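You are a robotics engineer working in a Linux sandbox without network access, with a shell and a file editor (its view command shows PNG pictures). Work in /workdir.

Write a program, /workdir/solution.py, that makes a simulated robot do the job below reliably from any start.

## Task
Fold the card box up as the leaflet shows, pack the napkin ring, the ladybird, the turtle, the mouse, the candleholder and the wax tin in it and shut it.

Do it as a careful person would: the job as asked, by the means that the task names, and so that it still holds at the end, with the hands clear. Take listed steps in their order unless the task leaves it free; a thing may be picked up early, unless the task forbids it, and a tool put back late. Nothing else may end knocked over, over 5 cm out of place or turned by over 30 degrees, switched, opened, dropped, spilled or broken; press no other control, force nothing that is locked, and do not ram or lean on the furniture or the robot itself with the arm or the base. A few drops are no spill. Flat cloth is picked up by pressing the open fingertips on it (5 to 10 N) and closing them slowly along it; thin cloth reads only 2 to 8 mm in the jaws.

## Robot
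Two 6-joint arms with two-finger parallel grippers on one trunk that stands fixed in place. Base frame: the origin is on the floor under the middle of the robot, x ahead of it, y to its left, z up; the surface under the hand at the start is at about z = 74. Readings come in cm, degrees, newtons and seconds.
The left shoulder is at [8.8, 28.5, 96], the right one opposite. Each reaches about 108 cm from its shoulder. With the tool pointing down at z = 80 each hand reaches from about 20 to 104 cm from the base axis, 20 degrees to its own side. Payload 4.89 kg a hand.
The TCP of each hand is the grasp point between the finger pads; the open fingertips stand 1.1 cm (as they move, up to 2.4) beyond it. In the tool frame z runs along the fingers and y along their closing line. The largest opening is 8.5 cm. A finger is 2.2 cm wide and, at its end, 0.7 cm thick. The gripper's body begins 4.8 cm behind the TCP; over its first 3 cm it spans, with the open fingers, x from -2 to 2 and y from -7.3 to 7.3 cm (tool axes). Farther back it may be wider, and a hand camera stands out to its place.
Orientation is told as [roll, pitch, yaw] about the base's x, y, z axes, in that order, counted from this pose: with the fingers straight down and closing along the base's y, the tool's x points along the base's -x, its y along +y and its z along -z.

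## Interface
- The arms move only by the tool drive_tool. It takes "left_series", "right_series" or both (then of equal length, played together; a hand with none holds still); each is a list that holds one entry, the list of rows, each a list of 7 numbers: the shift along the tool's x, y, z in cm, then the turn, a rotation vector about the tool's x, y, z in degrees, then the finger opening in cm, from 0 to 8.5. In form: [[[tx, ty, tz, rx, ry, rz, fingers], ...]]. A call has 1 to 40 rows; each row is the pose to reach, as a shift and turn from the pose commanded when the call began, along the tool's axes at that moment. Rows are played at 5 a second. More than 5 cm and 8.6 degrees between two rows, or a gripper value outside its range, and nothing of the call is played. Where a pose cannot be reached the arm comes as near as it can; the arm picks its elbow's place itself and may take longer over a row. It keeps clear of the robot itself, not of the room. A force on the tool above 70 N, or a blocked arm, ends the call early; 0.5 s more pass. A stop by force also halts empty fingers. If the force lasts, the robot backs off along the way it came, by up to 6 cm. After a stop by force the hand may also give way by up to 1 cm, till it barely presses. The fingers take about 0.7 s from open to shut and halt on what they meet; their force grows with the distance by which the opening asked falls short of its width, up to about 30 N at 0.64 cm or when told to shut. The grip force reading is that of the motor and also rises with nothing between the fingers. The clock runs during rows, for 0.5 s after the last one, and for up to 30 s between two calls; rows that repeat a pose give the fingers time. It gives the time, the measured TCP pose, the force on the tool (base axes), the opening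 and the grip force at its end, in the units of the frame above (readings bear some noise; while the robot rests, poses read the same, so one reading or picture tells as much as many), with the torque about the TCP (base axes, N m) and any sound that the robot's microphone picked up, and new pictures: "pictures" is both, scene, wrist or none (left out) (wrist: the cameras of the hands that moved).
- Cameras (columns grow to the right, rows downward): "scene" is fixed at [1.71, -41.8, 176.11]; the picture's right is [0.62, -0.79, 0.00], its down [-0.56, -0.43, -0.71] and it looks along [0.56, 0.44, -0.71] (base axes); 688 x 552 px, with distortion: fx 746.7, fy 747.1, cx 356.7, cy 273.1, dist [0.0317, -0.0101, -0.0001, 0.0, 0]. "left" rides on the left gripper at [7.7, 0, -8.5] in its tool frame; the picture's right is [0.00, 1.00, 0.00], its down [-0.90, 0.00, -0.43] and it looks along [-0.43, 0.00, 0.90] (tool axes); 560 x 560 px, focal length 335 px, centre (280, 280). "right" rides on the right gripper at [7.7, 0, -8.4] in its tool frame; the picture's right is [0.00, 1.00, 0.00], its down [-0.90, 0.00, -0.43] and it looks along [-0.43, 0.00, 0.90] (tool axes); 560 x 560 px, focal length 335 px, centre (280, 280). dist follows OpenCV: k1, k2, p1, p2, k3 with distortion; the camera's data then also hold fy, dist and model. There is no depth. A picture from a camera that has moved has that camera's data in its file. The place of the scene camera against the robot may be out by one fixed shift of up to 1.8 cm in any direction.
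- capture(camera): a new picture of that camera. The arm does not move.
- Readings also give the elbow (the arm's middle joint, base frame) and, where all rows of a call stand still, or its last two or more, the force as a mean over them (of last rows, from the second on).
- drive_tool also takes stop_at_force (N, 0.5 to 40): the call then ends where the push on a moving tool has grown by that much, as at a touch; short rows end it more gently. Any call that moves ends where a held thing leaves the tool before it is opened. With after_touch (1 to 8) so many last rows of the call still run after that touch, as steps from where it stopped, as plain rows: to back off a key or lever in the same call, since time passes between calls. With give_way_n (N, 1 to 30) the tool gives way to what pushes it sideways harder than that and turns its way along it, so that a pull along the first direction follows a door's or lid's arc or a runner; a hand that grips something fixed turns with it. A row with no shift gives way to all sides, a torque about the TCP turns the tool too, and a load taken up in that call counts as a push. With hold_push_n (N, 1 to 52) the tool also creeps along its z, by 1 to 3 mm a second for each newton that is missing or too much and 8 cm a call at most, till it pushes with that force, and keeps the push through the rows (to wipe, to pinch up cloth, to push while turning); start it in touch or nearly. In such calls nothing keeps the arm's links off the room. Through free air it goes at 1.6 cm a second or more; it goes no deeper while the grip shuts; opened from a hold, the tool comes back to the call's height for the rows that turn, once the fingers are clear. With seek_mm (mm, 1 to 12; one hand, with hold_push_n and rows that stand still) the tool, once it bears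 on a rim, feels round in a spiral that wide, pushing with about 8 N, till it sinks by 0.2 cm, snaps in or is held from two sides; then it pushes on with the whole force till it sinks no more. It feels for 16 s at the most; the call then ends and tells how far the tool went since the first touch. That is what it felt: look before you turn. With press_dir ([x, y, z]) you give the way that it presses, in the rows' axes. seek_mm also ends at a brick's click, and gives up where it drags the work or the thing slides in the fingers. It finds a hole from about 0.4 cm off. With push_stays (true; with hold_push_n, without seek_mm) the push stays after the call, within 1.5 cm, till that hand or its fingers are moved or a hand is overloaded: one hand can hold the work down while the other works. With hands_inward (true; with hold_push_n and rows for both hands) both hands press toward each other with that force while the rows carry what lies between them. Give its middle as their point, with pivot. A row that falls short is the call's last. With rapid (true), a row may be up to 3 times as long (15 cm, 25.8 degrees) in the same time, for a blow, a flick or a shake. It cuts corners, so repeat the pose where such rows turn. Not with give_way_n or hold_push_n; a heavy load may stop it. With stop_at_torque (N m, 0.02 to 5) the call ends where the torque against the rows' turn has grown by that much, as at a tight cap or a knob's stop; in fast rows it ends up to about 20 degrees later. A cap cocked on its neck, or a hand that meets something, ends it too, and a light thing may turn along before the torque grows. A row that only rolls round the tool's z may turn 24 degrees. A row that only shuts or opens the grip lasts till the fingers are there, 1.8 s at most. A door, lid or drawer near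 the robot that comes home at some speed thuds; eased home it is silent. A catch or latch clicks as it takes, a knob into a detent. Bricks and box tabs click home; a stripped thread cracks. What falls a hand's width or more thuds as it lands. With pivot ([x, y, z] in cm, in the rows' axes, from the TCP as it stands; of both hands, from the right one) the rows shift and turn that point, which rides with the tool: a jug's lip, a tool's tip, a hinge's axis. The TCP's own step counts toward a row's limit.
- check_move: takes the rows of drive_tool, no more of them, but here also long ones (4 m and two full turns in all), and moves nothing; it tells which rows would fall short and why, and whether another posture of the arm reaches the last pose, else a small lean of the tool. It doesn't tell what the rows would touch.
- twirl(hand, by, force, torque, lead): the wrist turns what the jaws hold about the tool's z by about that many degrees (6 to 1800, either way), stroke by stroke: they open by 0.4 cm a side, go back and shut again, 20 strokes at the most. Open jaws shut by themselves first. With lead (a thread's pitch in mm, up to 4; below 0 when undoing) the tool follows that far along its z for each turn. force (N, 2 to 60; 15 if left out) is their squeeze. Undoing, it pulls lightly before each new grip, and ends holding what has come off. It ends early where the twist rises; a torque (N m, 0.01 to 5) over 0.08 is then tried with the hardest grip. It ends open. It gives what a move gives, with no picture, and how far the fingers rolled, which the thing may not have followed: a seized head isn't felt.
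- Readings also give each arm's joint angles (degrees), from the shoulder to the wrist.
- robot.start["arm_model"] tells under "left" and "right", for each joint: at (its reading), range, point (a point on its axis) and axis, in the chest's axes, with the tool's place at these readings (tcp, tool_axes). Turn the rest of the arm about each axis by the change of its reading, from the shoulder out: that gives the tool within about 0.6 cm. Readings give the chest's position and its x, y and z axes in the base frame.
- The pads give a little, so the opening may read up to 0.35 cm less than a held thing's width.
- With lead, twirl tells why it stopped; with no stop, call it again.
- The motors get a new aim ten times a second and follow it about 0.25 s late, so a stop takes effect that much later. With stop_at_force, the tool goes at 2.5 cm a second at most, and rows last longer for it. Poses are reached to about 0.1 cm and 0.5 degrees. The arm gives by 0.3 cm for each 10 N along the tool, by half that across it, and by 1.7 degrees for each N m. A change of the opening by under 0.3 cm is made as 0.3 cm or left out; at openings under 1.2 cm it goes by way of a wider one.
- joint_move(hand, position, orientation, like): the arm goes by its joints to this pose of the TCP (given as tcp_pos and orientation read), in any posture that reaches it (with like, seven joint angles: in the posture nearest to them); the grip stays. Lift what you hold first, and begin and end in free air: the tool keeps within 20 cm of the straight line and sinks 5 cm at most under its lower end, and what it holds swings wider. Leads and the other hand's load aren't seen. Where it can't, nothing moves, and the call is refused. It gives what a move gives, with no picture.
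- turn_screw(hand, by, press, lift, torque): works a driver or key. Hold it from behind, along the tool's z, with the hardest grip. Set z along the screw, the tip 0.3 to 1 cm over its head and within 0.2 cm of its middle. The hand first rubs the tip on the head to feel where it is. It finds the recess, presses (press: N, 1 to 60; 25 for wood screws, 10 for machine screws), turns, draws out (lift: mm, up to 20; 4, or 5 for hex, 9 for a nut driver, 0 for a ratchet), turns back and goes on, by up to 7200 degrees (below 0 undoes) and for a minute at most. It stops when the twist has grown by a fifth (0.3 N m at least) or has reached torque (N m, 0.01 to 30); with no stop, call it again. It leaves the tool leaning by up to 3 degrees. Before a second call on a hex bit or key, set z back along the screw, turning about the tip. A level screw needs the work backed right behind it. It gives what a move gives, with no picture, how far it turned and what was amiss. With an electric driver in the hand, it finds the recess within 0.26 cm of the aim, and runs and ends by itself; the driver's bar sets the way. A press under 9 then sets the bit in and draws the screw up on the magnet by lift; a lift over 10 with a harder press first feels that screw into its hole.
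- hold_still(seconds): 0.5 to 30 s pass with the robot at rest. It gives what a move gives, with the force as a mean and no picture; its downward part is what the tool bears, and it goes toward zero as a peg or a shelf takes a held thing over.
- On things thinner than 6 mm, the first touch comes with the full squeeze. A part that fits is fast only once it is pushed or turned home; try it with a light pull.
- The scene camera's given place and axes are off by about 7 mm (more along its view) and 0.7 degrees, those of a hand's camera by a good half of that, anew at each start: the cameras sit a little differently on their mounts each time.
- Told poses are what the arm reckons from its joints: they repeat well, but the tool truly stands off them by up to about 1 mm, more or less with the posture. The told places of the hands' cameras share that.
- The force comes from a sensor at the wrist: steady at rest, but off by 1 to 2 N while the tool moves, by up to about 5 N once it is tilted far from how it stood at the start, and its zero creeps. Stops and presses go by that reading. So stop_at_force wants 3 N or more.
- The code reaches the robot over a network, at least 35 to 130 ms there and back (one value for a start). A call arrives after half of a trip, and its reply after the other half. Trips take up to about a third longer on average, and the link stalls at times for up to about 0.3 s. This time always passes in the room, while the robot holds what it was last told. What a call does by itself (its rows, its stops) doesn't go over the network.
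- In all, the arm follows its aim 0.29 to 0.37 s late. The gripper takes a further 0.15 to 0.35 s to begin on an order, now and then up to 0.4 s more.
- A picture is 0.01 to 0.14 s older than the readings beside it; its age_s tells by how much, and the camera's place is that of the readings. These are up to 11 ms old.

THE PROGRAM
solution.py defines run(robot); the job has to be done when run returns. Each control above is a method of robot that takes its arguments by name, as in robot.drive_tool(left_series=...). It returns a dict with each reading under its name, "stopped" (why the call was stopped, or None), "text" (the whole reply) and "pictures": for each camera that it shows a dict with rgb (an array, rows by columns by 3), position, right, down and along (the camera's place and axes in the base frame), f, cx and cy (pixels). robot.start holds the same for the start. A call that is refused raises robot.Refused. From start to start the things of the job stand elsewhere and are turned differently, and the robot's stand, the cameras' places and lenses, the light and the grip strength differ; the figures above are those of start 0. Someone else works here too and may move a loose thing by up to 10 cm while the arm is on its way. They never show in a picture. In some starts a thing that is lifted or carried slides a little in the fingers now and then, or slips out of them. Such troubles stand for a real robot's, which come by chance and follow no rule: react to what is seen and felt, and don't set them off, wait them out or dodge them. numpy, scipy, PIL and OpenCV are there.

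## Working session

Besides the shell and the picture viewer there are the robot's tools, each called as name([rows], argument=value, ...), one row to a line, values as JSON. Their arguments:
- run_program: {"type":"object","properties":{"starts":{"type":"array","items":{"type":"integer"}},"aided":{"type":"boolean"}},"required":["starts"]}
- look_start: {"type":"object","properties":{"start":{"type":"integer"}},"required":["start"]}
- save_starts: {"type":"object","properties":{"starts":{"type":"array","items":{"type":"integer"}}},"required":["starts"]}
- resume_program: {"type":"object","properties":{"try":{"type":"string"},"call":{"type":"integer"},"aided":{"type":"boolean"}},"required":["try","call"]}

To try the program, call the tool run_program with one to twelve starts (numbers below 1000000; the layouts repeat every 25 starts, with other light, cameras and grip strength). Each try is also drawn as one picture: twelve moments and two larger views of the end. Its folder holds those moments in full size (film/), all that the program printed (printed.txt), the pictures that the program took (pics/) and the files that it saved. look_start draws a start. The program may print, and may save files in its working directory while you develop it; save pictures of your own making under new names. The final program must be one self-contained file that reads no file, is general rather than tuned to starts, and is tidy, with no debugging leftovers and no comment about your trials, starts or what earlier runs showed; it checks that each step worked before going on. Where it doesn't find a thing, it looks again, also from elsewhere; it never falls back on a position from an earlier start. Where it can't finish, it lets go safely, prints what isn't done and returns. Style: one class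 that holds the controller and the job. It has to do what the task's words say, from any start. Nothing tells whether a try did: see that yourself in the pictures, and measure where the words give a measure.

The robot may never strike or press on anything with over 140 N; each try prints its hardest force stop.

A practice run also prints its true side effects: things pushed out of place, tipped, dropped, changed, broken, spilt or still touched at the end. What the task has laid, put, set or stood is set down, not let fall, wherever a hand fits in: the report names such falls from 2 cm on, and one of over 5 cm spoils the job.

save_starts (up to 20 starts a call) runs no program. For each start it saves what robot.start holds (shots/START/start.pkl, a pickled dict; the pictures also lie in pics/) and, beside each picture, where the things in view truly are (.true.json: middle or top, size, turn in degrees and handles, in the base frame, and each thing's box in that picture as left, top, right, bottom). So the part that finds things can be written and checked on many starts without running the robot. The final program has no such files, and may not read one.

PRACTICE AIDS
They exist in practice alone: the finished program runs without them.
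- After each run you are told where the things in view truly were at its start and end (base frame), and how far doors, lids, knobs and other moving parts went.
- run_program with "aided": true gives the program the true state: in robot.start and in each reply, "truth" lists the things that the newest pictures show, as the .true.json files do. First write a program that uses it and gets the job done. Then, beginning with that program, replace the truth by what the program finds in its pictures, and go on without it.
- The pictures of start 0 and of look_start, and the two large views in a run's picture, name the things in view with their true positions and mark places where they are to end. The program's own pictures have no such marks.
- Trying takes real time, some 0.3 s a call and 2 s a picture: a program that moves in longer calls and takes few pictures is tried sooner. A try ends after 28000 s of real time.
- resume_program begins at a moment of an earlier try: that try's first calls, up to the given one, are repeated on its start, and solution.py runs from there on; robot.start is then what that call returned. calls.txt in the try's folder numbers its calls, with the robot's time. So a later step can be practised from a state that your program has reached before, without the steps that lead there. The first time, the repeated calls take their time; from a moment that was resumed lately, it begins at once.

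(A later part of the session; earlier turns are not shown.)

run_program(starts=[37,31,45,36,44,30,27,29], aided=true)

```text
start 37: the program ran to its end; ended at 137 s after 87 calls; force stops 0; side effects: none; picture: runs/049_start37/film.png
truly, at the start (base frame, cm): card box middle [80.4, 9.1, 74.1], turned -1.0 degrees; napkin ring middle [84.5, -16.5, 75.0], turned 4.0 degrees; card box inside top [80.4, 9.2, 74.3], turned -1.0 degrees; ladybird middle [82.9, -24.9, 74.9], turned -73.0 degrees; turtle middle [103.0, -0.8, 74.9], turned -39.0 degrees; mouse middle [92.3, -23.2, 75.0], turned 148.0 degrees; candleholder middle [74.4, -24.2, 75.0], turned 23.0 degrees; wax tin middle [110.3, -23.8, 74.9], turned -23.0 degrees; card box left back ear middle [69.0, 20.2, 74.1], turned to 0.0 degrees (shut 90.0, open 0.0); card box left side middle [68.8, 9.2, 74.1], turned to -0.0 degrees (shut 90.0, open 0.0); card box left lid wing middle [70.1, 31.2, 74.1], turned to 0.0 degrees (shut 90.0, open 0.0); card box left front ear middle [68.7, -2.0, 74.1], turned to -0.0 degrees (shut 90.0, open 0.0); card box back wall middle [80.5, 20.1, 74.1], turned to -0.0 degrees (shut 90.0, open 0.0); card box lid middle [80.7, 30.7, 74.1], turned to 0.0 degrees (shut 90.0, open 0.0); card box front wall middle [80.2, -2.0, 74.1], turned to -0.0 degrees (shut 90.0, open 0.0); card box wall top middle [80.2, -4.7, 74.1], turned to -0.0 degrees (shut 90.0, open 0.0)
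truly, at the end (base frame, cm): card box middle [78.3, 15.3, 74.2], turned 0.0 degrees; napkin ring middle [84.5, -16.5, 75.0], turned 4.0 degrees; card box inside top [78.3, 15.4, 74.3], turned 0.0 degrees; ladybird middle [82.9, -24.9, 74.9], turned -73.0 degrees; turtle middle [103.0, -0.8, 74.9], turned -39.0 degrees; mouse middle [92.3, -23.2, 75.0], turned 148.0 degrees; candleholder middle [74.4, -24.2, 75.0], turned 23.0 degrees; wax tin middle [110.3, -23.8, 74.9], turned -23.0 degrees; card box left lid wing middle [67.6, 37.2, 74.2], turned to 0.2 degrees (shut 90.0, open 0.0); card box lid flap middle [78.2, 47.0, 74.2], turned to -0.0 degrees (shut 90.0, open 0.0); tray middle [84.0, -39.5, 75.2], turned -90.0 degrees; card box lid middle [78.2, 36.9, 74.2], turned to 0.0 degrees (shut 90.0, open 0.0); card box left back ear middle [66.7, 26.3, 74.2], turned to 0.1 degrees (shut 90.0, open 0.0); card box right lid wing middle [88.8, 37.2, 74.2], turned to 0.1 degrees (shut 90.0, open 0.0); card box back wall middle [78.2, 26.3, 74.1], turned to 0.0 degrees (shut 90.0, open 0.0)
truly, parts that move: card box left back ear turns from 90 (shut) to 0 (open) degrees: 0 at the start, 0 to 0.1 on the way, 0.1 at the end; card box left side turns from 90 (shut) to 0 (open) degrees: -0 at the start, -0 to -0 on the way, 0 at the end; card box left lid wing turns from 90 (shut) to 0 (open) degrees: 0 at the start, 0 to 0.2 on the way, 0.2 at the end; card box left front ear turns from 90 (shut) to 0 (open) degrees: -0 at the start, -0 to -0 on the way, 0 at the end; card box back wall turns from 90 (shut) to 0 (open) degrees: -0 at the start, -0 to -0 on the way, 0 at the end; card box lid turns from 90 (shut) to 0 (open) degrees: 0 at the start, 0 to 0 on the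 way, 0 at the end; card box front wall turns from 90 (shut) to 0 (open) degrees: -0 at the start, -0 to -0 on the way, -0 at the end; card box wall top turns from 90 (shut) to 0 (open) degrees: -0 at the start, -0.3 to -0 on the way, -0.3 at the end

start 31: the program ran to its end; ended at 1192 s after 591 calls; force stops 0; side effects: none; picture: runs/049_start31/film.png
truly, at the start (base frame, cm): card box middle [76.0, 8.3, 74.1], turned -33.0 degrees; napkin ring middle [86.5, -30.4, 75.0], turned 167.0 degrees; card box inside top [76.1, 8.4, 74.3], turned -33.0 degrees; ladybird middle [73.4, -29.0, 74.9], turned -148.0 degrees; turtle middle [79.3, -16.9, 74.9], turned -32.0 degrees; mouse middle [66.9, -19.3, 75.0], turned -38.0 degrees; candleholder middle [87.4, -19.8, 75.0], turned -2.0 degrees; wax tin middle [97.0, -23.5, 74.9], turned 81.0 degrees; card box left side middle [66.4, 14.6, 74.1], turned to 0.0 degrees (shut 90.0, open 0.0); card box left front ear middle [60.2, 5.2, 74.1], turned to -0.0 degrees (shut 90.0, open 0.0); card box left back ear middle [72.5, 23.8, 74.1], turned to 0.0 degrees (shut 90.0, open 0.0); card box front wall middle [69.9, -1.0, 74.1], turned to -0.0 degrees (shut 90.0, open 0.0); card box wall top middle [68.4, -3.3, 74.1], turned to -0.0 degrees (shut 90.0, open 0.0); card box inner wall middle [66.9, -5.5, 74.1], turned to 0.0 degrees (shut 90.0, open 0.0); card box back wall middle [82.1, 17.5, 74.1], turned to -0.0 degrees (shut 90.0, open 0.0); tray middle [74.0, -44.5, 75.2], turned -90.0 degrees
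truly, at the end (base frame, cm): tray middle [74.0, -44.5, 75.2], turned -90.0 degrees; card box wall top middle [68.7, -7.4, 79.0], turned to 82.3 degrees (shut 90.0, open 0.0); card box front wall middle [68.7, -7.7, 76.6], turned to 89.4 degrees (shut 90.0, open 0.0); card box inner wall middle [68.7, -7.0, 76.7], turned to 96.7 degrees (shut 90.0, open 0.0); card box lid flap middle [68.7, -6.5, 77.0], turned to 87.0 degrees (shut 90.0, open 0.0); card box left side middle [59.6, 1.0, 76.6], turned to 89.8 degrees (shut 90.0, open 0.0); card box left lid wing middle [60.0, 1.4, 77.1], turned to 89.7 degrees (shut 90.0, open 0.0); card box lid middle [68.7, 1.7, 79.0], turned to 92.6 degrees (shut 90.0, open 0.0)
truly, parts that move: card box left side turns from 90 (shut) to 0 (open) degrees: 0 at the start, 0 to 158 on the way, 89.8 at the end; card box left front ear turns from 90 (shut) to 0 (open) degrees: -0 at the start, -69.4 to 156.5 on the way, 89.6 at the end; card box left back ear turns from 90 (shut) to 0 (open) degrees: 0 at the start, -69.4 to 160 on the way, 89.4 at the end; card box front wall turns from 90 (shut) to 0 (open) degrees: -0 at the start, -0.1 to 90.5 on the way, 89.4 at the end; card box wall top turns from 90 (shut) to 0 (open) degrees: -0 at the start, -0.2 to 98.3 on the way, 82.3 at the end; card box inner wall turns from 90 (shut) to 0 (open) degrees: 0 at the start, 0 to 109.6 on the way, 96.7 at the end; card box back wall turns from 90 (shut) to 0 (open) degrees: -0 at the start, -0.2 to 90.6 on the way, 87.3 at the end; card box left lid wing turns from 90 (shut) to 0 (open) degrees: 0 at the start, 0 to 155.3 on the way, 89.7 at the end

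start 45: the program ran to its end; ended at 1271 s after 624 calls; force stops 0; side effects: none; picture: runs/049_start45/film.png
truly, at the start (base frame, cm): card box middle [74.0, 5.7, 74.1], turned 22.0 degrees; napkin ring middle [96.2, -22.6, 75.0], turned -117.0 degrees; card box inside top [73.9, 5.8, 74.3], turned 22.0 degrees; ladybird middle [79.4, -26.1, 74.9], turned -130.0 degrees; turtle middle [65.3, -41.7, 74.9], turned -108.0 degrees; mouse middle [83.2, -18.0, 75.0], turned -175.0 degrees; candleholder middle [100.0, -30.9, 75.0], turned -115.0 degrees; wax tin middle [68.0, -20.2, 74.9], turned -20.0 degrees; tray middle [74.0, -44.5, 75.2], turned -90.0 degrees; card box left back ear middle [59.1, 11.5, 74.1], turned to 0.0 degrees (shut 90.0, open 0.0); card box left side middle [63.3, 1.3, 74.1], turned to 0.0 degrees (shut 90.0, open 0.0); card box back wall middle [69.8, 15.9, 74.1], turned to -0.0 degrees (shut 90.0, open 0.0); card box left lid wing middle [55.9, 22.0, 74.1], turned to 0.0 degrees (shut 90.0, open 0.0); card box lid middle [65.8, 25.7, 74.1], turned to -0.0 degrees (shut 90.0, open 0.0); card box left front ear middle [67.5, -9.1, 74.1], turned to -0.0 degrees (shut 90.0, open 0.0); card box right back ear middle [80.5, 20.2, 74.1], turned to 0.0 degrees (shut 90.0, open 0.0)
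truly, at the end (base frame, cm): tray middle [74.0, -44.5, 75.2], turned -90.0 degrees; card box wall top middle [68.9, -7.1, 79.0], turned to 85.5 degrees (shut 90.0, open 0.0); card box front wall middle [68.9, -7.4, 76.6], turned to 89.5 degrees (shut 90.0, open 0.0); card box inner wall middle [68.9, -6.7, 76.6], turned to 94.9 degrees (shut 90.0, open 0.0); card box lid flap middle [68.8, -6.3, 77.0], turned to 85.4 degrees (shut 90.0, open 0.0); card box left side middle [59.6, 1.2, 76.6], turned to 89.8 degrees (shut 90.0, open 0.0); card box left lid wing middle [60.1, 1.6, 77.1], turned to 91.9 degrees (shut 90.0, open 0.0); card box lid middle [68.7, 2.0, 78.9], turned to 92.8 degrees (shut 90.0, open 0.0)
truly, parts that move: card box left back ear turns from 90 (shut) to 0 (open) degrees: 0 at the start, -72.4 to 154.8 on the way, 89.4 at the end; card box left side turns from 90 (shut) to 0 (open) degrees: 0 at the start, -0.1 to 159 on the way, 89.8 at the end; card box back wall turns from 90 (shut) to 0 (open) degrees: -0 at the start, -0.2 to 90.5 on the way, 87.4 at the end; card box left lid wing turns from 90 (shut) to 0 (open) degrees: 0 at the start, 0 to 159.2 on the way, 91.9 at the end; card box lid turns from 90 (shut) to 0 (open) degrees: -0 at the start, -0.4 to 92.8 on the way, 92.8 at the end; card box left front ear turns from 90 (shut) to 0 (open) degrees: -0 at the start, -72.4 to 155.2 on the way, 89.6 at the end; card box right back ear turns from 90 (shut) to 0 (open) degrees: 0 at the start, -61.6 to 155.5 on the way, 89.4 at the end; card box right lid wing turns from 90 (shut) to 0 (open) degrees: 0 at the start, 0 to 155.1 on the way, 89.7 at the end

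start 36: the program ran to its end; ended at 459 s after 235 calls; force stops 0; side effects: none; picture: runs/049_start36/film.png
truly, at the start (base frame, cm): card box middle [79.3, 1.1, 74.1], turned -15.0 degrees; napkin ring middle [90.7, -37.4, 75.0], turned -153.0 degrees; card box inside top [79.3, 1.2, 74.3], turned -15.0 degrees; ladybird middle [102.0, -22.2, 74.9], turned -14.0 degrees; turtle middle [99.5, -31.0, 74.9], turned 175.0 degrees; mouse middle [77.9, -33.5, 75.0], turned -76.0 degrees; candleholder middle [93.0, -21.1, 75.0], turned -26.0 degrees; wax tin middle [84.0, -23.2, 74.9], turned -82.0 degrees; card box left side middle [68.1, 4.1, 74.1], turned to 0.0 degrees (shut 90.0, open 0.0); card box left back ear middle [71.0, 14.7, 74.1], turned to 0.0 degrees (shut 90.0, open 0.0); card box left front ear middle [65.2, -6.8, 74.1], turned to -0.0 degrees (shut 90.0, open 0.0); card box left lid wing middle [74.8, 25.0, 74.1], turned to 0.0 degrees (shut 90.0, open 0.0); card box back wall middle [82.2, 11.7, 74.1], turned to -0.0 degrees (shut 90.0, open 0.0); card box front wall middle [76.4, -9.6, 74.1], turned to -0.0 degrees (shut 90.0, open 0.0); card box wall top middle [75.7, -12.3, 74.1], turned to -0.0 degrees (shut 90.0, open 0.0); card box inner wall middle [75.0, -14.9, 74.1], turned to 0.0 degrees (shut 90.0, open 0.0)
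truly, at the end (base frame, cm): card box middle [74.2, 9.9, 74.1], turned 0.0 degrees; napkin ring middle [90.7, -37.4, 75.0], turned -153.0 degrees; card box inside top [74.2, 10.1, 74.3], turned 0.0 degrees; ladybird middle [102.0, -22.2, 74.9], turned -14.0 degrees; turtle middle [99.5, -31.0, 74.9], turned 175.0 degrees; mouse middle [77.9, -33.5, 75.0], turned -76.0 degrees; candleholder middle [93.0, -21.1, 75.0], turned -26.0 degrees; wax tin middle [84.0, -23.2, 74.9], turned -82.0 degrees; card box lid flap middle [74.2, 41.7, 74.2], turned to 0.0 degrees (shut 90.0, open 0.0); tray middle [79.0, -44.5, 75.2], turned -90.0 degrees; card box left lid wing middle [63.7, 31.9, 74.2], turned to 0.1 degrees (shut 90.0, open 0.0); card box lid middle [74.2, 31.6, 74.1], turned to 0.0 degrees (shut 90.0, open 0.0); card box right lid wing middle [84.8, 31.9, 74.2], turned to 0.1 degrees (shut 90.0, open 0.0); card box left back ear middle [67.7, 18.2, 76.5], turned to 91.5 degrees (shut 90.0, open 0.0)
truly, parts that move: card box left side turns from 90 (shut) to 0 (open) degrees: 0 at the start, 0 to 158.3 on the way, 90.4 at the end; card box left back ear turns from 90 (shut) to 0 (open) degrees: 0 at the start, -70.1 to 160.8 on the way, 91.5 at the end; card box left front ear turns from 90 (shut) to 0 (open) degrees: -0 at the start, -70.2 to 154.6 on the way, 89.6 at the end; card box left lid wing turns from 90 (shut) to 0 (open) degrees: 0 at the start, 0 to 0.1 on the way, 0.1 at the end; card box back wall turns from 90 (shut) to 0 (open) degrees: -0 at the start, -0 to 0.4 on the way, -0 at the end; card box front wall turns from 90 (shut) to 0 (open) degrees: -0 at the start, -0.1 to 90.7 on the way, 89.5 at the end; card box wall top turns from 90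 (shut) to 0 (open) degrees: -0 at the start, -0.2 to 98.4 on the way, 80.9 at the end; card box inner wall turns from 90 (shut) to 0 (open) degrees: 0 at the start, -0.1 to 108.5 on the way, 98.2 at the end

start 44: the program ran to its end; ended at 1154 s after 552 calls; force stops 0; side effects: none; picture: runs/049_start44/film.png
truly, at the start (base frame, cm): card box middle [80.5, 17.2, 74.1], turned -4.0 degrees; napkin ring middle [68.4, -23.8, 75.0], turned -29.0 degrees; card box inside top [80.5, 17.3, 74.3], turned -4.0 degrees; ladybird middle [64.4, 2.4, 74.9], turned -171.0 degrees; turtle middle [81.3, -16.7, 74.9], turned 172.0 degrees; mouse middle [102.1, -18.1, 75.0], turned -5.0 degrees; candleholder middle [70.5, -13.5, 75.0], turned -162.0 degrees; wax tin middle [66.5, -5.3, 74.9], turned -99.0 degrees; tray middle [74.0, -34.5, 75.2], turned -90.0 degrees; card box left side middle [69.0, 18.0, 74.1], turned to 0.0 degrees (shut 90.0, open 0.0); card box left front ear middle [68.1, 6.8, 74.1], turned to -0.0 degrees (shut 90.0, open 0.0); card box left back ear middle [69.8, 29.0, 74.1], turned to 0.0 degrees (shut 90.0, open 0.0); card box inner wall middle [79.3, 0.7, 74.1], turned to 0.0 degrees (shut 90.0, open 0.0); card box front wall middle [79.7, 6.1, 74.1], turned to -0.0 degrees (shut 90.0, open 0.0); card box wall top middle [79.5, 3.4, 74.1], turned to -0.0 degrees (shut 90.0, open 0.0); card box left lid wing middle [71.6, 39.8, 74.1], turned to 0.0 degrees (shut 90.0, open 0.0)
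truly, at the end (base frame, cm): tray middle [74.0, -34.5, 75.2], turned -90.0 degrees; card box back wall middle [69.1, 21.7, 76.6], turned to 87.3 degrees (shut 90.0, open 0.0)
truly, parts that move: card box left side turns from 90 (shut) to 0 (open) degrees: 0 at the start, 0 to 158.7 on the way, 90.2 at the end; card box left front ear turns from 90 (shut) to 0 (open) degrees: -0 at the start, -71.5 to 158.9 on the way, 89.6 at the end; card box left back ear turns from 90 (shut) to 0 (open) degrees: 0 at the start, -71.5 to 160.4 on the way, 89.4 at the end; card box inner wall turns from 90 (shut) to 0 (open) degrees: 0 at the start, 0 to 109.7 on the way, 97 at the end; card box front wall turns from 90 (shut) to 0 (open) degrees: -0 at the start, -0.1 to 90.6 on the way, 89.4 at the end; card box wall top turns from 90 (shut) to 0 (open) degrees: -0 at the start, -0.2 to 98.1 on the way, 82.1 at the end; card box left lid wing turns from 90 (shut) to 0 (open) degrees: 0 at the start, 0 to 158.1 on the way, 91.6 at the end; card box back wall turns from 90 (shut) to 0 (open) degrees: -0 at the start, -0.2 to 90.6 on the way, 87.3 at the end

start 30: the program ran to its end; ended at 1049 s after 520 calls; force stops 0; side effects: none; picture: runs/049_start30/film.png
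truly, at the start (base frame, cm): card box middle [80.0, 23.5, 74.1], turned -12.0 degrees; napkin ring middle [93.0, -9.9, 75.0], turned 135.0 degrees; card box inside top [80.0, 23.7, 74.3], turned -12.0 degrees; ladybird middle [89.5, -1.9, 74.9], turned 158.0 degrees; turtle middle [96.9, 0.9, 74.9], turned -90.0 degrees; mouse middle [65.2, -7.9, 75.0], turned 25.0 degrees; candleholder middle [75.8, -8.8, 75.0], turned -146.0 degrees; wax tin middle [84.1, -13.9, 74.9], turned -166.0 degrees; card box left front ear middle [66.4, 14.9, 74.1], turned to -0.0 degrees (shut 90.0, open 0.0); card box left side middle [68.7, 25.9, 74.1], turned to 0.0 degrees (shut 90.0, open 0.0); card box left back ear middle [71.0, 36.7, 74.1], turned to 0.0 degrees (shut 90.0, open 0.0); card box front wall middle [77.7, 12.7, 74.1], turned to -0.0 degrees (shut 90.0, open 0.0); tray middle [74.0, -24.5, 75.2], turned -90.0 degrees; card box wall top middle [77.1, 10.0, 74.1], turned to -0.0 degrees (shut 90.0, open 0.0); card box inner wall middle [76.6, 7.4, 74.1], turned to 0.0 degrees (shut 90.0, open 0.0); card box back wall middle [82.3, 34.4, 74.1], turned to -0.0 degrees (shut 90.0, open 0.0)
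truly, at the end (base frame, cm): tray middle [74.0, -24.5, 75.2], turned -90.0 degrees; card box wall top middle [68.8, 1.3, 79.0], turned to 82.7 degrees (shut 90.0, open 0.0); card box front wall middle [68.8, 1.0, 76.6], turned to 89.4 degrees (shut 90.0, open 0.0); card box back wall middle [68.8, 18.5, 76.6], turned to 87.3 degrees (shut 90.0, open 0.0); card box inner wall middle [68.8, 1.7, 76.7], turned to 96.3 degrees (shut 90.0, open 0.0)
truly, parts that move: card box left front ear turns from 90 (shut) to 0 (open) degrees: -0 at the start, -72.3 to 156.1 on the way, 89.6 at the end; card box left side turns from 90 (shut) to 0 (open) degrees: 0 at the start, 0 to 158.9 on the way, 89.8 at the end; card box left back ear turns from 90 (shut) to 0 (open) degrees: 0 at the start, -72.3 to 158.8 on the way, 89.4 at the end; card box front wall turns from 90 (shut) to 0 (open) degrees: -0 at the start, -0.1 to 90.5 on the way, 89.4 at the end; card box wall top turns from 90 (shut) to 0 (open) degrees: -0 at the start, -0.2 to 97.1 on the way, 82.7 at the end; card box inner wall turns from 90 (shut) to 0 (open) degrees: 0 at the start, 0 to 109.3 on the way, 96.3 at the end; card box back wall turns from 90 (shut) to 0 (open) degrees: -0 at the start, -0.2 to 90.5 on the way, 87.3 at the end; card box right side turns from 90 (shut) to 0 (open) degrees: 0 at the start, 0 to 157.2 on the way, 90 at the end

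start 27: the program ran to its end; ended at 1049 s after 516 calls; force stops 0; side effects: none; picture: runs/049_start27/film.png
truly, at the start (base frame, cm): card box middle [80.5, 22.3, 74.1], turned 0.0 degrees; napkin ring middle [62.5, -16.6, 75.0], turned -166.0 degrees; card box inside top [80.5, 22.5, 74.3], turned 0.0 degrees; ladybird middle [86.3, -20.9, 74.9], turned 113.0 degrees; turtle middle [94.6, -19.6, 74.9], turned 41.0 degrees; mouse middle [88.0, -6.6, 75.0], turned -83.0 degrees; candleholder middle [98.0, -5.0, 75.0], turned -10.0 degrees; wax tin middle [78.8, -4.2, 74.9], turned 121.0 degrees; card box left side middle [69.0, 22.4, 74.1], turned to 0.0 degrees (shut 90.0, open 0.0); card box left back ear middle [69.1, 33.4, 74.1], turned to 0.0 degrees (shut 90.0, open 0.0); card box back wall middle [80.6, 33.4, 74.1], turned to -0.0 degrees (shut 90.0, open 0.0); card box left front ear middle [68.9, 11.2, 74.1], turned to -0.0 degrees (shut 90.0, open 0.0); card box left lid wing middle [70.1, 44.3, 74.1], turned to 0.0 degrees (shut 90.0, open 0.0); card box front wall middle [80.5, 11.2, 74.1], turned to -0.0 degrees (shut 90.0, open 0.0); card box lid middle [80.7, 43.9, 74.1], turned to 0.0 degrees (shut 90.0, open 0.0); card box wall top middle [80.4, 8.5, 74.1], turned to -0.0 degrees (shut 90.0, open 0.0)
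truly, at the end (base frame, cm): tray middle [74.0, -29.5, 75.2], turned -90.0 degrees; card box back wall middle [68.6, 19.6, 76.6], turned to 87.3 degrees (shut 90.0, open 0.0); card box wall top middle [68.7, 2.5, 79.0], turned to 81.5 degrees (shut 90.0, open 0.0)
truly, parts that move: card box left side turns from 90 (shut) to 0 (open) degrees: 0 at the start, -0.4 to 159.2 on the way, 90 at the end; card box left back ear turns from 90 (shut) to 0 (open) degrees: 0 at the start, -73.1 to 160.1 on the way, 89.4 at the end; card box back wall turns from 90 (shut) to 0 (open) degrees: -0 at the start, -0.1 to 90.6 on the way, 87.3 at the end; card box left front ear turns from 90 (shut) to 0 (open) degrees: -0 at the start, -73.1 to 153.5 on the way, 89.6 at the end; card box left lid wing turns from 90 (shut) to 0 (open) degrees: 0 at the start, -0.1 to 159.6 on the way, 91.9 at the end; card box front wall turns from 90 (shut) to 0 (open) degrees: -0 at the start, -0.1 to 90.6 on the way, 89.5 at the end; card box lid turns from 90 (shut) to 0 (open) degrees: 0 at the start, -0.2 to 92.6 on the way, 92.6 at the end; card box wall top turns from 90 (shut) to 0 (open) degrees: -0 at the start, -0.2 to 97.5 on the way, 81.5 at the end

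start 29: the program ran to its end; ended at 789 s after 393 calls; force stops 0; side effects: none; picture: runs/049_start29/film.png
truly, at the start (base frame, cm): card box middle [78.3, 2.2, 74.1], turned 27.0 degrees; napkin ring middle [84.6, -28.7, 75.0], turned 150.0 degrees; card box inside top [78.2, 2.4, 74.3], turned 27.0 degrees; ladybird middle [63.5, -27.0, 74.9], turned -180.0 degrees; turtle middle [64.9, -19.4, 74.9], turned 33.0 degrees; mouse middle [98.0, -22.0, 75.0], turned -124.0 degrees; candleholder middle [72.7, -27.4, 75.0], turned 31.0 degrees; wax tin middle [85.6, -40.0, 74.9], turned 178.0 degrees; card box left lid wing middle [58.9, 16.9, 74.1], turned to 0.0 degrees (shut 90.0, open 0.0); card box left back ear middle [63.0, 6.7, 74.1], turned to 0.0 degrees (shut 90.0, open 0.0); tray middle [74.0, -44.5, 75.2], turned -90.0 degrees; card box lid middle [68.4, 21.5, 74.1], turned to 0.0 degrees (shut 90.0, open 0.0); card box back wall middle [73.2, 12.1, 74.1], turned to -0.0 degrees (shut 90.0, open 0.0); card box left side middle [68.0, -3.1, 74.1], turned to 0.0 degrees (shut 90.0, open 0.0); card box lid flap middle [63.8, 30.4, 74.1], turned to 0.0 degrees (shut 90.0, open 0.0); card box right lid wing middle [77.6, 26.6, 74.1], turned to 0.0 degrees (shut 90.0, open 0.0)
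truly, at the end (base frame, cm): card box middle [69.6, 9.2, 74.1], turned 0.0 degrees; napkin ring middle [75.4, 6.4, 75.3], turned 150.0 degrees; card box inside top [69.6, 9.3, 74.3], turned 0.0 degrees; ladybird middle [65.1, 13.1, 75.2], turned -90.0 degrees; turtle middle [70.5, 13.1, 75.2], turned 90.0 degrees; mouse middle [96.6, -23.5, 75.0], turned -140.0 degrees; candleholder middle [72.7, -27.4, 75.0], turned 31.0 degrees; wax tin middle [85.6, -40.0, 74.9], turned 178.0 degrees; card box lid flap middle [69.7, 37.3, 84.8], turned to 58.6 degrees (shut 90.0, open 0.0); tray middle [74.0, -44.5, 75.2], turned -90.0 degrees; card box left lid wing middle [61.1, 29.2, 81.2], turned to 94.5 degrees (shut 90.0, open 0.0); card box lid middle [69.6, 29.7, 79.4], turned to 2.5 degrees (shut 90.0, open 0.0); card box right lid wing middle [78.3, 29.1, 81.2], turned to 92.7 degrees (shut 90.0, open 0.0); card box wall top middle [69.5, 0.8, 79.0], turned to 86.1 degrees (shut 90.0, open 0.0); card box front wall middle [69.5, 0.5, 76.6], turned to 89.4 degrees (shut 90.0, open 0.0); card box back wall middle [69.6, 20.0, 75.1], turned to 22.4 degrees (shut 90.0, open 0.0)
truly, parts that move: card box left lid wing turns from 90 (shut) to 0 (open) degrees: 0 at the start, 0 to 162.8 on the way, 94.5 at the end; card box left back ear turns from 90 (shut) to 0 (open) degrees: 0 at the start, -70.7 to 163.1 on the way, 92.6 at the end; card box lid turns from 90 (shut) to 0 (open) degrees: 0 at the start, -0.4 to 15.5 on the way, 2.5 at the end; card box back wall turns from 90 (shut) to 0 (open) degrees: -0 at the start, -0.2 to 22.4 on the way, 22.4 at the end; card box left side turns from 90 (shut) to 0 (open) degrees: 0 at the start, 0 to 158.5 on the way, 89.9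 at the end; card box lid flap turns from 90 (shut) to 0 (open) degrees: 0 at the start, -0.1 to 103.9 on the way, 58.6 at the end; card box right lid wing turns from 90 (shut) to 0 (open) degrees: 0 at the start, 0 to 159.4 on the way, 92.7 at the end; card box right back ear turns from 90 (shut) to 0 (open) degrees: 0 at the start, -68 to 148.7 on the way, 84.4 at the end
```

```bash
cd /workdir && ./S 8 150
```

```text
== 049_start27
   #35 t54 drag [80.72 22.37 -0.52] [75.44 20.84 -0.29] [71.21 19.61 -0.1 ] 10
   #58 t94 drag [72.06 19.97  0.7 ] [70.09 19.32  0.23] [69.1 19.   0. ] 4
   TEXT 199 heard: click, click
   #213 t421 tow (drag) [69.28 19.04 -0.37] [69.1 11.   0. ] 8
   #354 t731 picked turtle right any [ 94.55 -19.69  76.78  42.    -2.23  -2.01   0.  ] w 3.29
   #399 t830 picked candleholder right any [ 97.73  -5.04  76.86  18.   -19.97  -6.49   0.  ] w 3.61
Trying to shut the lid: the lid does not stay shut.
Trying to shut the lid: the lid does not stay shut.
The box is packed and shut.
#516 t1049 real 699 err [0.13 0.01 0.02] | 
== 049_start29
   #35 t53 drag [78.44  2.34 27.47] [75.67  4.74 18.88] [73.47  6.65 12.02] 10
   #58 t90 drag [73.55  5.83 13.58] [71.57  7.91  6.79] [69.6 10.   0. ] 9
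   TEXT 197 heard: click, click
   #355 t732 picked mouse right any [ 97.99 -21.77  76.81  54.    -7.05  -9.71   0.  ] w 2.67
Trying to pack the mouse: stopped in row 9 (right hand): the held thing left the tool; the commanded pose is now the measured one.
Trying to pack the mouse: the ladybird is not where it was.
Trying to pack the mouse: the ladybird is not where it was.
Not done: pack the mouse; pack the candleholder; pack the wax tin; check the contents; shut the lid.
#393 t790 real 538 err [ 0.06 -0.06 -0.27] | 
== 049_start30
   #35 t53 drag [ 80.08  23.73 -12.09] [75.51 21.76 -7.05] [71.85 20.18 -3.02] 10
   #58 t93 drag [72.52 20.93 -3.37] [70.81 19.96 -1.68] [69.1 19.   0. ] 5
   TEXT 192 heard: click, click
   #206 t409 tow (drag) [69.34 19.34 -0.03] [69.1 10.   0. ] 9
   #314 t643 picked napkin ring right any [92.88 -9.95 76.6   0.   -6.   -0.    0.  ] w 4.19
   #342 t696 picked ladybird right any [ 89.82  -2.02  76.74 -24.    -8.22   3.66   0.  ] w 2.97
   #371 t758 picked turtle right any [  96.5     0.69   76.64 -120.    -15.    -25.98    0.  ] w 3.8
Trying to shut the lid: the lid does not stay shut.
Trying to shut the lid: the lid does not stay shut.
Trying to shut the lid: the lid does not stay shut.
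Not done: shut the lid.
#520 t1049 real 715 err [ 0.14  0.15 -0.03] | 
== 049_start31
   #35 t53 drag [ 76.05   8.3  -33.43] [ 74.     8.8  -23.59] [ 72.37   9.2  -15.73] 10
   #58 t92 drag [ 72.29   9.49 -16.62] [70.52  9.77 -7.39] [69.1 10.   0. ] 10
   #88 t146 picked mouse right any [ 66.45 -19.3   76.65 -36.    -0.     0.     0.  ] w 2.66
   #100 t169 picked turtle right any [ 79.1  -16.75  76.63 -33.    -0.     0.     0.  ] w 3.28
   #113 t187 drag [68.92 10.25 -1.01] [68.99  4.31 -0.59] [69.05 -0.44 -0.25] 10
   TEXT 253 heard: click, click
   #441 t894 picked wax tin right any [ 96.88 -23.5   76.57   0.    -6.    -0.     0.  ] w 4.32
Trying to shut the lid: the lid does not stay shut.
Trying to shut the lid: the lid does not stay shut.
Trying to shut the lid: the lid does not stay shut.
Not done: shut the lid.
#591 t1192 real 821 err [ 0.03 -0.01 -0.07] | 
== 049_start36
   #35 t54 drag [ 79.28   1.2  -15.13] [76.93  5.2  -8.25] [75.04  8.4  -2.75] 10
   TEXT 176 heard: click, click
   #190 t390 tow (drag) [75.31  7.99 -3.65] [74.1 10.   0. ] 4
Trying to stand the near wing up: there is no room to work on the box.
Trying to stand the near wing up: there is no room to work on the box.
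Trying to stand the near wing up: there is no room to work on the box.
Not done: stand the near wing up; stand the far wing up; stand the lid's flap up; raise the back wall; pack the napkin ring; pack the ladybird; pack t
#235 t459 real 353 err [-0.14  0.09 -0.1 ] | 
== 049_start37
   #35 t56 drag [80.28  9.15 -0.83] [78.98 13.06 -0.36] [78. 16.  0.] 8
Trying to stand the near side up: there is no room to work on the box.
Trying to stand the near side up: there is no room to work on the box.
Trying to stand the near side up: there is no room to work on the box.
Not done: stand the near side up; stand the far side up; fold the back ears in; fold the front ears in; roll the front wall over; stand the near wing 
#87 t137 real 90 err [-0.11  0.06  0.13] | 
== 049_start44
   #43 t72 picked ladybird right any [64.75  2.4  76.68 12.   -0.   -0.    0.  ] w 3.0
   #56 t92 drag [80.44 17.18 -4.17] [75.29 19.37 -2.27] [71.16 21.12 -0.76] 10
   #79 t131 drag [71.63 20.96 -0.71] [69.94 21.65 -0.24] [69.1 22.   0. ] 4
   #106 t180 picked turtle right any [ 81.5  -16.85  76.65 -12.    -0.     0.     0.  ] w 3.25
   #119 t205 picked candleholder right any [ 70.5  -13.5   76.63 -12.    -0.     0.     0.  ] w 3.61
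   #131 t228 picked ladybird right any [74.4  -6.   76.68  9.   -0.   -0.    0.  ] w 2.97
   #143 t255 picked wax tin right any [66.4  -5.35 76.52 15.   -0.   -0.    0.  ] w 4.37
   #156 t276 drag [69.26 21.95  0.43] [69.21 15.97  0.28] [69.16 11.18  0.17] 10
   TEXT 299 heard: click, click
   #456 t939 picked mouse right any [101.39 -18.23  76.81  -3.   -20.97   1.1    0.  ] w 2.69
The box is packed and shut.
#552 t1154 real 791 err [ 0.   -0.03 -0.28] | BW=87 LBE=89 RBE=89
== 049_start45
   #35 t54 drag [74.11  5.86 22.16] [72.23  7.58 12.93] [70.73  8.96  5.54] 10
   #58 t92 drag [70.59  8.59  6.71] [70.1   9.29  3.36] [69.6 10.   0. ] 5
Trying to stand the near side up: the wax tin is not properly in the fingers.
   #103 t168 picked mouse right any [ 83.35 -17.75  76.7    9.    -0.    -0.     0.  ] w 2.67
   #115 t189 picked wax tin right any [ 76.25 -17.5   76.55  15.    -0.    -0.     0.  ] w 4.32
   #128 t209 drag [69.62  9.81  0.74] [69.4   4.06  0.43] [69.23 -0.55  0.19] 10
   TEXT 271 heard: click, click
   #379 t751 picked napkin ring right any [ 96.33 -22.5   76.68   0.    -6.    -0.     0.  ] w 4.0
   #458 t934 picked candleholder right any [100.04 -30.8   76.78  36.    -9.71  -7.05   0.  ] w 3.6
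Trying to shut the lid: the lid does not stay shut.
Trying to shut the lid: the lid does not stay shut.
Trying to shut the lid: the lid does not stay shut.
Not done: shut the lid.
#624 t1271 real 877 err [ 0.19  0.14 -0.4 ] | 
```

```bash
cd /workdir && for r in 27 30; do echo == $r; sed -n '/shut the lid$/,$p' runs/049_start$r/log.txt | cut -c1-190; done; echo == 29; sed -n '/pack the turtle$/,$p' runs/049_start29/log.txt | cut -c1-190; echo == 45; grep -B8 -A6 "Trying to stand" runs/049_start45/log.txt | cut -c1-190; ls runs/049_start30/pics | tail -30 | grep png | tr '\n' ' '
```

```text
== 27
#438 t908 shut the lid
   #444 t921 fit [68.75 10.98  0.19]   err [0.15 0.08 0.19] | 
   #470 t979 fit [68.72 10.83  0.01] lid=85  err [0.12 0.03 0.01] | LBE=89 LLW=92 lid=93 LF=87
Trying to shut the lid: the lid does not stay shut.
   #482 t992 fit [68.74 10.79  0.23]   err [ 0.14 -0.01  0.23] | BW=87 RBE=89
   #482 t992 survey [68.74 10.79  0.23] edge 58.5 n(74,8) l(64,15) t(70,14) m(68,8) c(74,14) w(63,8)
   #490 t1008 fit [68.76 10.8   0.  ] lid=86  err [0.16 0.   0.  ] | 
Trying to shut the lid: the lid does not stay shut.
   #502 t1021 fit [68.77 10.79  0.17]   err [ 0.17 -0.01  0.17] | 
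   #502 t1021 survey [68.77 10.79  0.17] edge 58.5 n(74,8) l(64,15) t(70,14) m(68,8) c(74,14) w(63,8)
   #510 t1038 fit [68.73 10.81  0.02] lid=88  err [0.13 0.01 0.02] | 
The box is packed and shut.
#516 t1049 real 699 err [0.13 0.01 0.02] | 
== 30
#442 t907 shut the lid
   #448 t919 fit [68.77  9.91 -0.09]   err [-0.03  0.21 -0.09] | 
   #474 t979 fit [68.95  9.89 -0.  ] lid=85  err [ 0.15  0.19 -0.  ] | LLW=91 lid=92 LF=87
Trying to shut the lid: the lid does not stay shut.
   #486 t992 fit [68.85  9.84  0.04]   err [0.05 0.14 0.04] | BW=87 LBE=89 RBE=89
   #486 t992 survey [68.85  9.84  0.04] edge 58.5 n(74,7) l(64,14) t(70,14) m(68,7) c(74,13) w(63,7)
   #494 t1008 fit [68.89  9.88  0.  ] lid=85  err [0.09 0.18 0.  ] | 
Trying to shut the lid: the lid does not stay shut.
   #506 t1021 fit [68.86  9.82  0.04]   err [0.06 0.12 0.04] | 
   #506 t1021 survey [68.86  9.82  0.04] edge 58.5 n(74,7) l(64,14) t(70,14) m(68,7) c(74,13) w(63,7)
   #514 t1038 fit [68.94  9.85 -0.03] lid=85  err [ 0.14  0.15 -0.03] | 
Trying to shut the lid: the lid does not stay shut.
Not done: shut the lid.
#520 t1049 real 715 err [ 0.14  0.15 -0.03] | 
== 29
#330 t678 pack the turtle
   #334 t684 find turtle 0.90 [ 64.75 -19.4   33.  ] err [-0.15  0.  ] 0 z74.9 tilt 0
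   #338 t692 picked turtle right sq [ 64.75 -19.4   76.67  33.    -0.    -0.     0.  ] w 3.27
   #342 t708 release [0.87 3.57 0.16] [89.9  0.1 -0.3] w 3.27 F [-0.1, 0.2, 0.9]
   #347 t716 fit [69.66  9.46 -0.32]   err [ 0.06  0.26 -0.32] | 
   #347 t716 find ladybird 0.21 [65.46 13.46 90.  ] err [0.36 0.36] 0 z75.2 tilt 0
   #347 t716 find turtle 0.94 [70.66 13.06 87.  ] err [ 0.16 -0.04] -3 z75.2 tilt 0
#347 t716 pack the mouse
   #351 t724 find mouse 0.77 [ 98.15 -21.55  54.  ] err [0.15 0.45] -2 z75.0 tilt 0
   #355 t732 picked mouse right any [ 97.99 -21.77  76.81  54.    -7.05  -9.71   0.  ] w 2.67
   STOP 356 stopped in row 9 (right hand): the held thing left the tool; the commanded pose is now the measured one
Trying to pack the mouse: stopped in row 9 (right hand): the held thing left the tool; the commanded pose is now the measured one.
   #367 t746 fit [69.69  9.15 -0.21]   err [ 0.09 -0.05 -0.21] | BW=22 lid=2
   #367 t746 survey [69.69  9.15 -0.21] edge 59.0 n(75,6) t(71,13) c(73,-27) l(65,13) w(86,-40) m(96,-23)
   #371 t755 find ladybird 0.24 [ 65.25  13.65 105.  ] err [0.15 0.55] 15 z75.2 tilt 0
Trying to pack the mouse: the ladybird is not where it was.
   #383 t768 fit [69.66  9.14 -0.27]   err [ 0.06 -0.06 -0.27] | 
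   #383 t768 survey [69.66  9.14 -0.27] edge 59.0 n(75,6) t(71,13) c(73,-27) l(65,14) w(86,-40) m(96,-24)
   #387 t778 find ladybird 0.13 [ 65.25  13.75 105.  ] err [0.15 0.65] 15 z75.2 tilt 0
Trying to pack the mouse: the ladybird is not where it was.
Not done: pack the mouse; pack the candleholder; pack the wax tin; check the contents; shut the lid.
#393 t790 real 538 err [ 0.06 -0.06 -0.27] | 
== 45
   #35 t54 survey [74.11  5.86 22.16] edge 59.0 c(100,-31) l(80,-26) n(96,-22) t(66,-42) w(68,-20) m(83,-18)
   #35 t54 drag [74.11  5.86 22.16] [72.23  7.58 12.93] [70.73  8.96  5.54] 10
   #58 t92 fit [70.59  8.59  6.71]   err [ 0.21  0.16 -0.29] | 
   #58 t92 survey [70.59  8.59  6.71] edge 59.0 c(100,-31) l(80,-26) n(96,-22) t(66,-42) w(68,-20) m(83,-18)
   #58 t92 drag [70.59  8.59  6.71] [70.1   9.29  3.36] [69.6 10.   0. ] 5
   #78 t125 fit [69.6   9.81  0.77]   err [ 0.1   0.21 -0.23] | 
   #78 t125 survey [69.6   9.81  0.77] edge 58.5 c(100,-31) l(80,-26) n(96,-22) t(66,-42) w(68,-20) m(83,-18)
   #81 t133 find wax tin 0.97 [ 68.25 -20.1    0.  ] err [0.25 0.1 ] 20 z74.9 tilt 0
Trying to stand the near side up: the wax tin is not properly in the fingers.
   #96 t152 fit [69.62  9.81  0.73]   err [ 0.12  0.2  -0.27] | 
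   #96 t152 survey [69.62  9.81  0.73] edge 58.5 c(100,-31) l(80,-26) n(96,-22) t(66,-42) w(76,-18) m(83,-18)
   #99 t160 find mouse 0.78 [ 83.35 -17.75   9.  ] err [0.15 0.25] 4 z75.0 tilt 0
   #103 t168 picked mouse right any [ 83.35 -17.75  76.7    9.    -0.    -0.     0.  ] w 2.67
   #106 t175 release [ 17.54 -28.05   0.1 ] [ 8.9  -0.02  0.1 ] w 2.67 F [0.6, -0.2, 0.7]
   #111 t181 find wax tin 0.97 [ 76.25 -17.5    0.  ] err [0.25 0.2 ] 13 z74.9 tilt 0
501_left.png 524_left.png 528_right.png 536_left.png 537_right.png 539_left.png 540_right.png 545_left.png 549_right.png 557_left.png 558_right.png 560_left.png 561_right.png 565_left.png 569_right.png 
```

```bash
cd /workdir && cat mont.py; ls runs/049_start30/pics | grep png | tail -22 | tr '\n' ' '; ls runs/049_start29/pics | grep png | tail -22 | tr '\n' ' '
```

```text
import sys,cv2,numpy as np
def mont(files,cols,scale,out,labels=None):
    ims=[cv2.imread(f) if isinstance(f,str) else f for f in files]
    ims=[cv2.resize(i,None,fx=scale,fy=scale,interpolation=cv2.INTER_AREA if scale<1 else cv2.INTER_CUBIC) for i in ims]
    h=max(i.shape[0] for i in ims);w=max(i.shape[1] for i in ims)
    rows=(len(ims)+cols-1)//cols
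    M=np.zeros((rows*h,cols*w,3),np.uint8)
    for k,i in enumerate(ims):
        r,c=divmod(k,cols);M[r*h:r*h+i.shape[0],c*w:c*w+i.shape[1]]=i
        cv2.putText(M,str(labels[k] if labels else k),(c*w+5,r*h+18),0,0.6,(0,255,255),2)
    cv2.imwrite(out,M)
if __name__=='__main__':
    mont(sys.argv[4:],int(sys.argv[2]),float(sys.argv[3]),sys.argv[1],[f.split('/')[-1][:-4] for f in sys.argv[4:]])
446_right.png 458_right.png 462_right.png 475_right.png 479_right.png 492_right.png 495_right.png 501_left.png 524_left.png 528_right.png 536_left.png 537_right.png 539_left.png 540_right.png 545_left.png 549_right.png 557_left.png 558_right.png 560_left.png 561_right.png 565_left.png 569_right.png 299_left.png 306_left.png 323_left.png 329_left.png 341_left.png 345_right.png 359_right.png 364_right.png 378_right.png 382_right.png 396_right.png 400_right.png 412_left.png 413_right.png 415_left.png 416_right.png 421_right.png 429_left.png 430_right.png 432_left.png 433_right.png 437_right.png 
```

```bash
cd /workdir && python3 mont.py v/a.png 3 0.9 runs/049_start30/pics/{524_left,528_right}.png runs/049_start29/pics/{364_right,382_right,421_right,396_right}.png
```

```text
(no output)
```

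View /workdir/v/a.png

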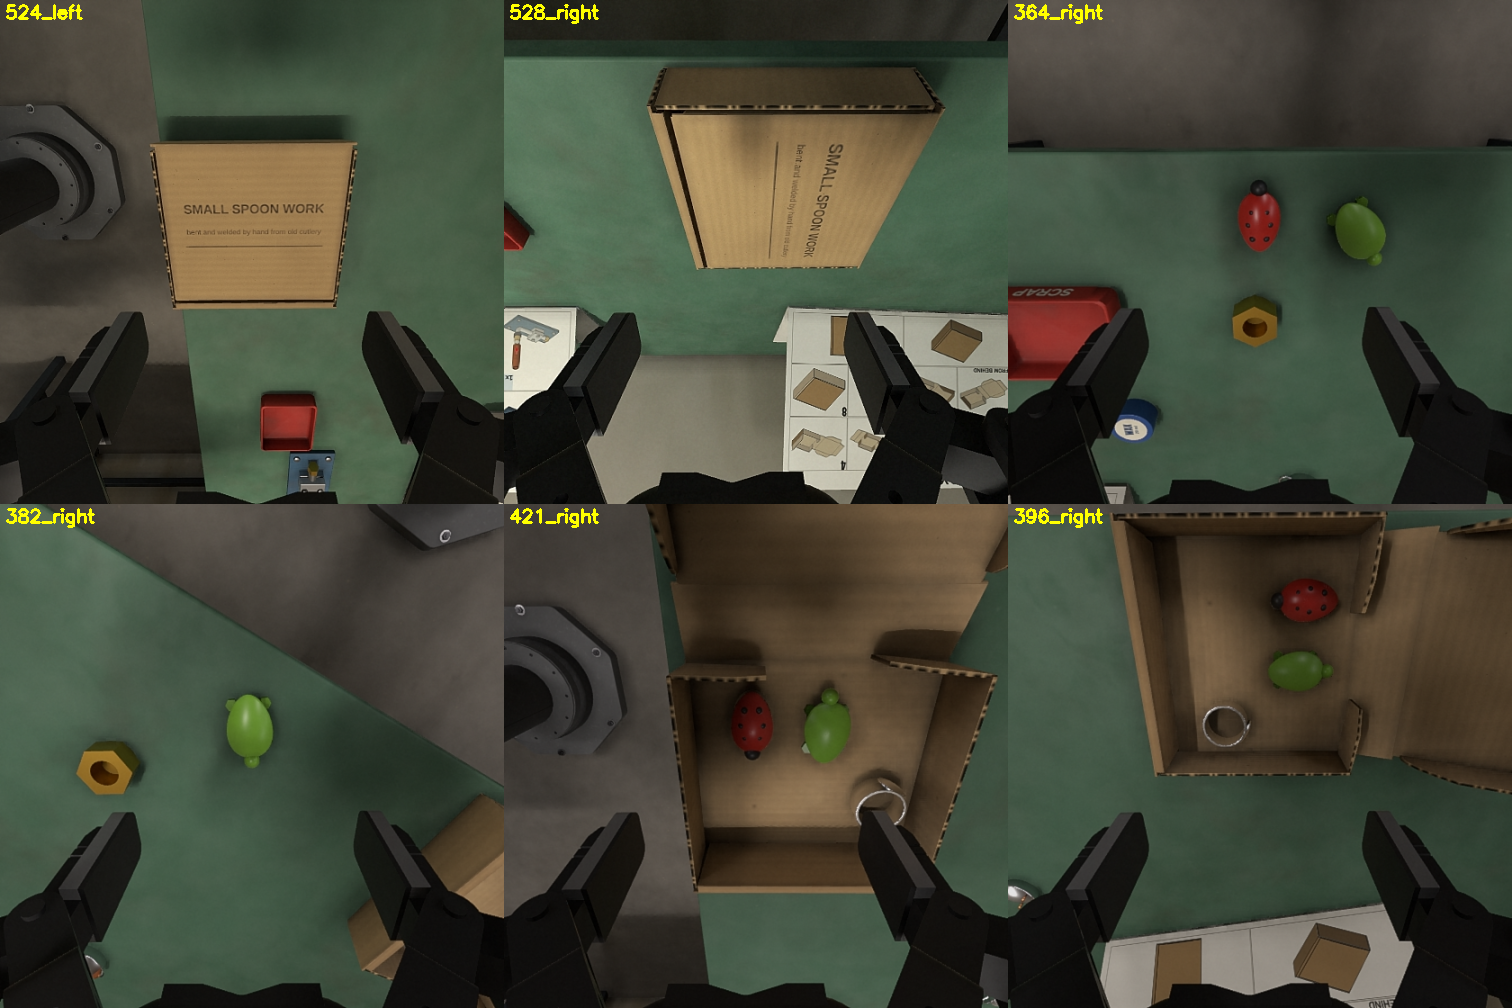

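```bash
cd /workdir && cat ff.py; sed -n 1,25p offline.py; cat runs/049_start30/pics/528_right.json | head -c 600
```

```text
from offline import *
import mont
def overlay(s,v):
    im=v['rgb'][...,::-1].copy(); fr=s.frames(s.box,s.fold)
    m=s.silhouette(v,fr); c=cv2.findContours(m,cv2.RETR_LIST,cv2.CHAIN_APPROX_NONE)[0]; cv2.drawContours(im,c,-1,(255,0,255),1)
    pairs,cl=s.match_edges(v,fr,4); print('pairs',sum(len(p[1]) for p in pairs),'clash',cl)
    for _,_,px,_ in pairs:
        for p in px: cv2.circle(im,tuple(np.round(p).astype(int).tolist()),2,(0,255,255),-1)
    k=np.zeros_like(im); k[v['table']]=(0,120,0); k[v['card']]=(0,100,200); k[v['silver']]=(200,200,200)
    return [im[:480],k[:480]]
if __name__=='__main__':
    st,vs=pickle.load(open(sys.argv[1],'rb')); s=mk(0); s.__dict__.update(st); print(s.box,{k:round(v) for k,v in s.fold.items()})
    mont.mont(sum([overlay(s,v) for v in vs],[]),4,0.75,'v/a.png')
import glob,geo,col,pickle,time,sys
exec(''.join(open(f).read() for f in sorted(glob.glob('/workdir/src/[a-g]_*.py'))))
np.set_printoptions(suppress=True,precision=2,linewidth=220)
class R: pass
def mk(k):
    r=R(); r.start=pickle.load(open('shots/%d/start.pkl'%(k%25),'rb')); return BoxPacker(r)
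def draw(s,route=None,goal=None,stage='tray'):
    im=np.full((510,840,3),60,np.uint8); P=lambda p:np.round((np.asarray(p)[...,::-1]*[-1,-1]+[75,125])*6).astype(np.int32)
    cv2.fillPoly(im,[P(s.outline)],(60,110,60))
    for p in s.clutter: cv2.circle(im,tuple(P(p).tolist()),3,(200,200,200),-1)
    for p in s.tall: cv2.circle(im,tuple(P(p).tolist()),2,(255,100,0),-1)
    for p in s.thing_points(s.things): cv2.circle(im,tuple(P(p).tolist()),2,(0,255,255),-1)
    for b,c in ([(x,(120,120,160)) for x in route[::4]] if route is not None else [])+[(s.box,(0,160,255))]+([(goal,(255,255,255))] if goal is not None else []):
        for f in s.faces(s.frames(b,s.fold))[::2]: cv2.polylines(im,[P(f[:,:2])],True,c,1)
    return im
if __name__=='__main__':
    ims=[]
    for k in (0,1,2,4,5,6,9,11,12,16,20,22):
        s=mk(k); t0=time.time()
        fs=[f for f in sorted(glob.glob('runs/038_start%d/pics/*.png'%k)) if 'scene' not in f]
        vs=[None,None]+[s.sorted_view("left" if "left" in f else "right",geo.load(f)) for f in fs[2:]]; hv=vs[2:6]
        s.search_box(hv); s.fit_box(hv,(14,8,4,3),table_spread=2.0); s.fit_box(vs[2:],table_spread=2.0); z=s.table; s.table=74; s.fit_box(vs[2:],table_spread=0.01)
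        T=col.truth(k); b=T['card box']; s.find_things(hv); s.map_table(hv)
        print(k,s.box-[*b['centre'][:2],b['yaw']],'z%.2f'%z,'edge',s.outline[:,0].min(),[round(float(np.linalg.norm(s.things[n][:2]-T[n]['centre'][:2])),1) if n in s.things and n in T else n for n in THINGS],end=' ')
        g=s.choose_station('tray'); r=s.plan_route('tray',g)
{"position": [50.28, 6.81, 96.36], "right": [0.0018, 1.0, -0.0007], "down": [0.5667, -0.0005, 0.8239], "along": [0.8239, -0.0019, -0.5667], "f": 335.0, "cx": 280.0, "cy": 280.0, "age_s": 0.028}
```

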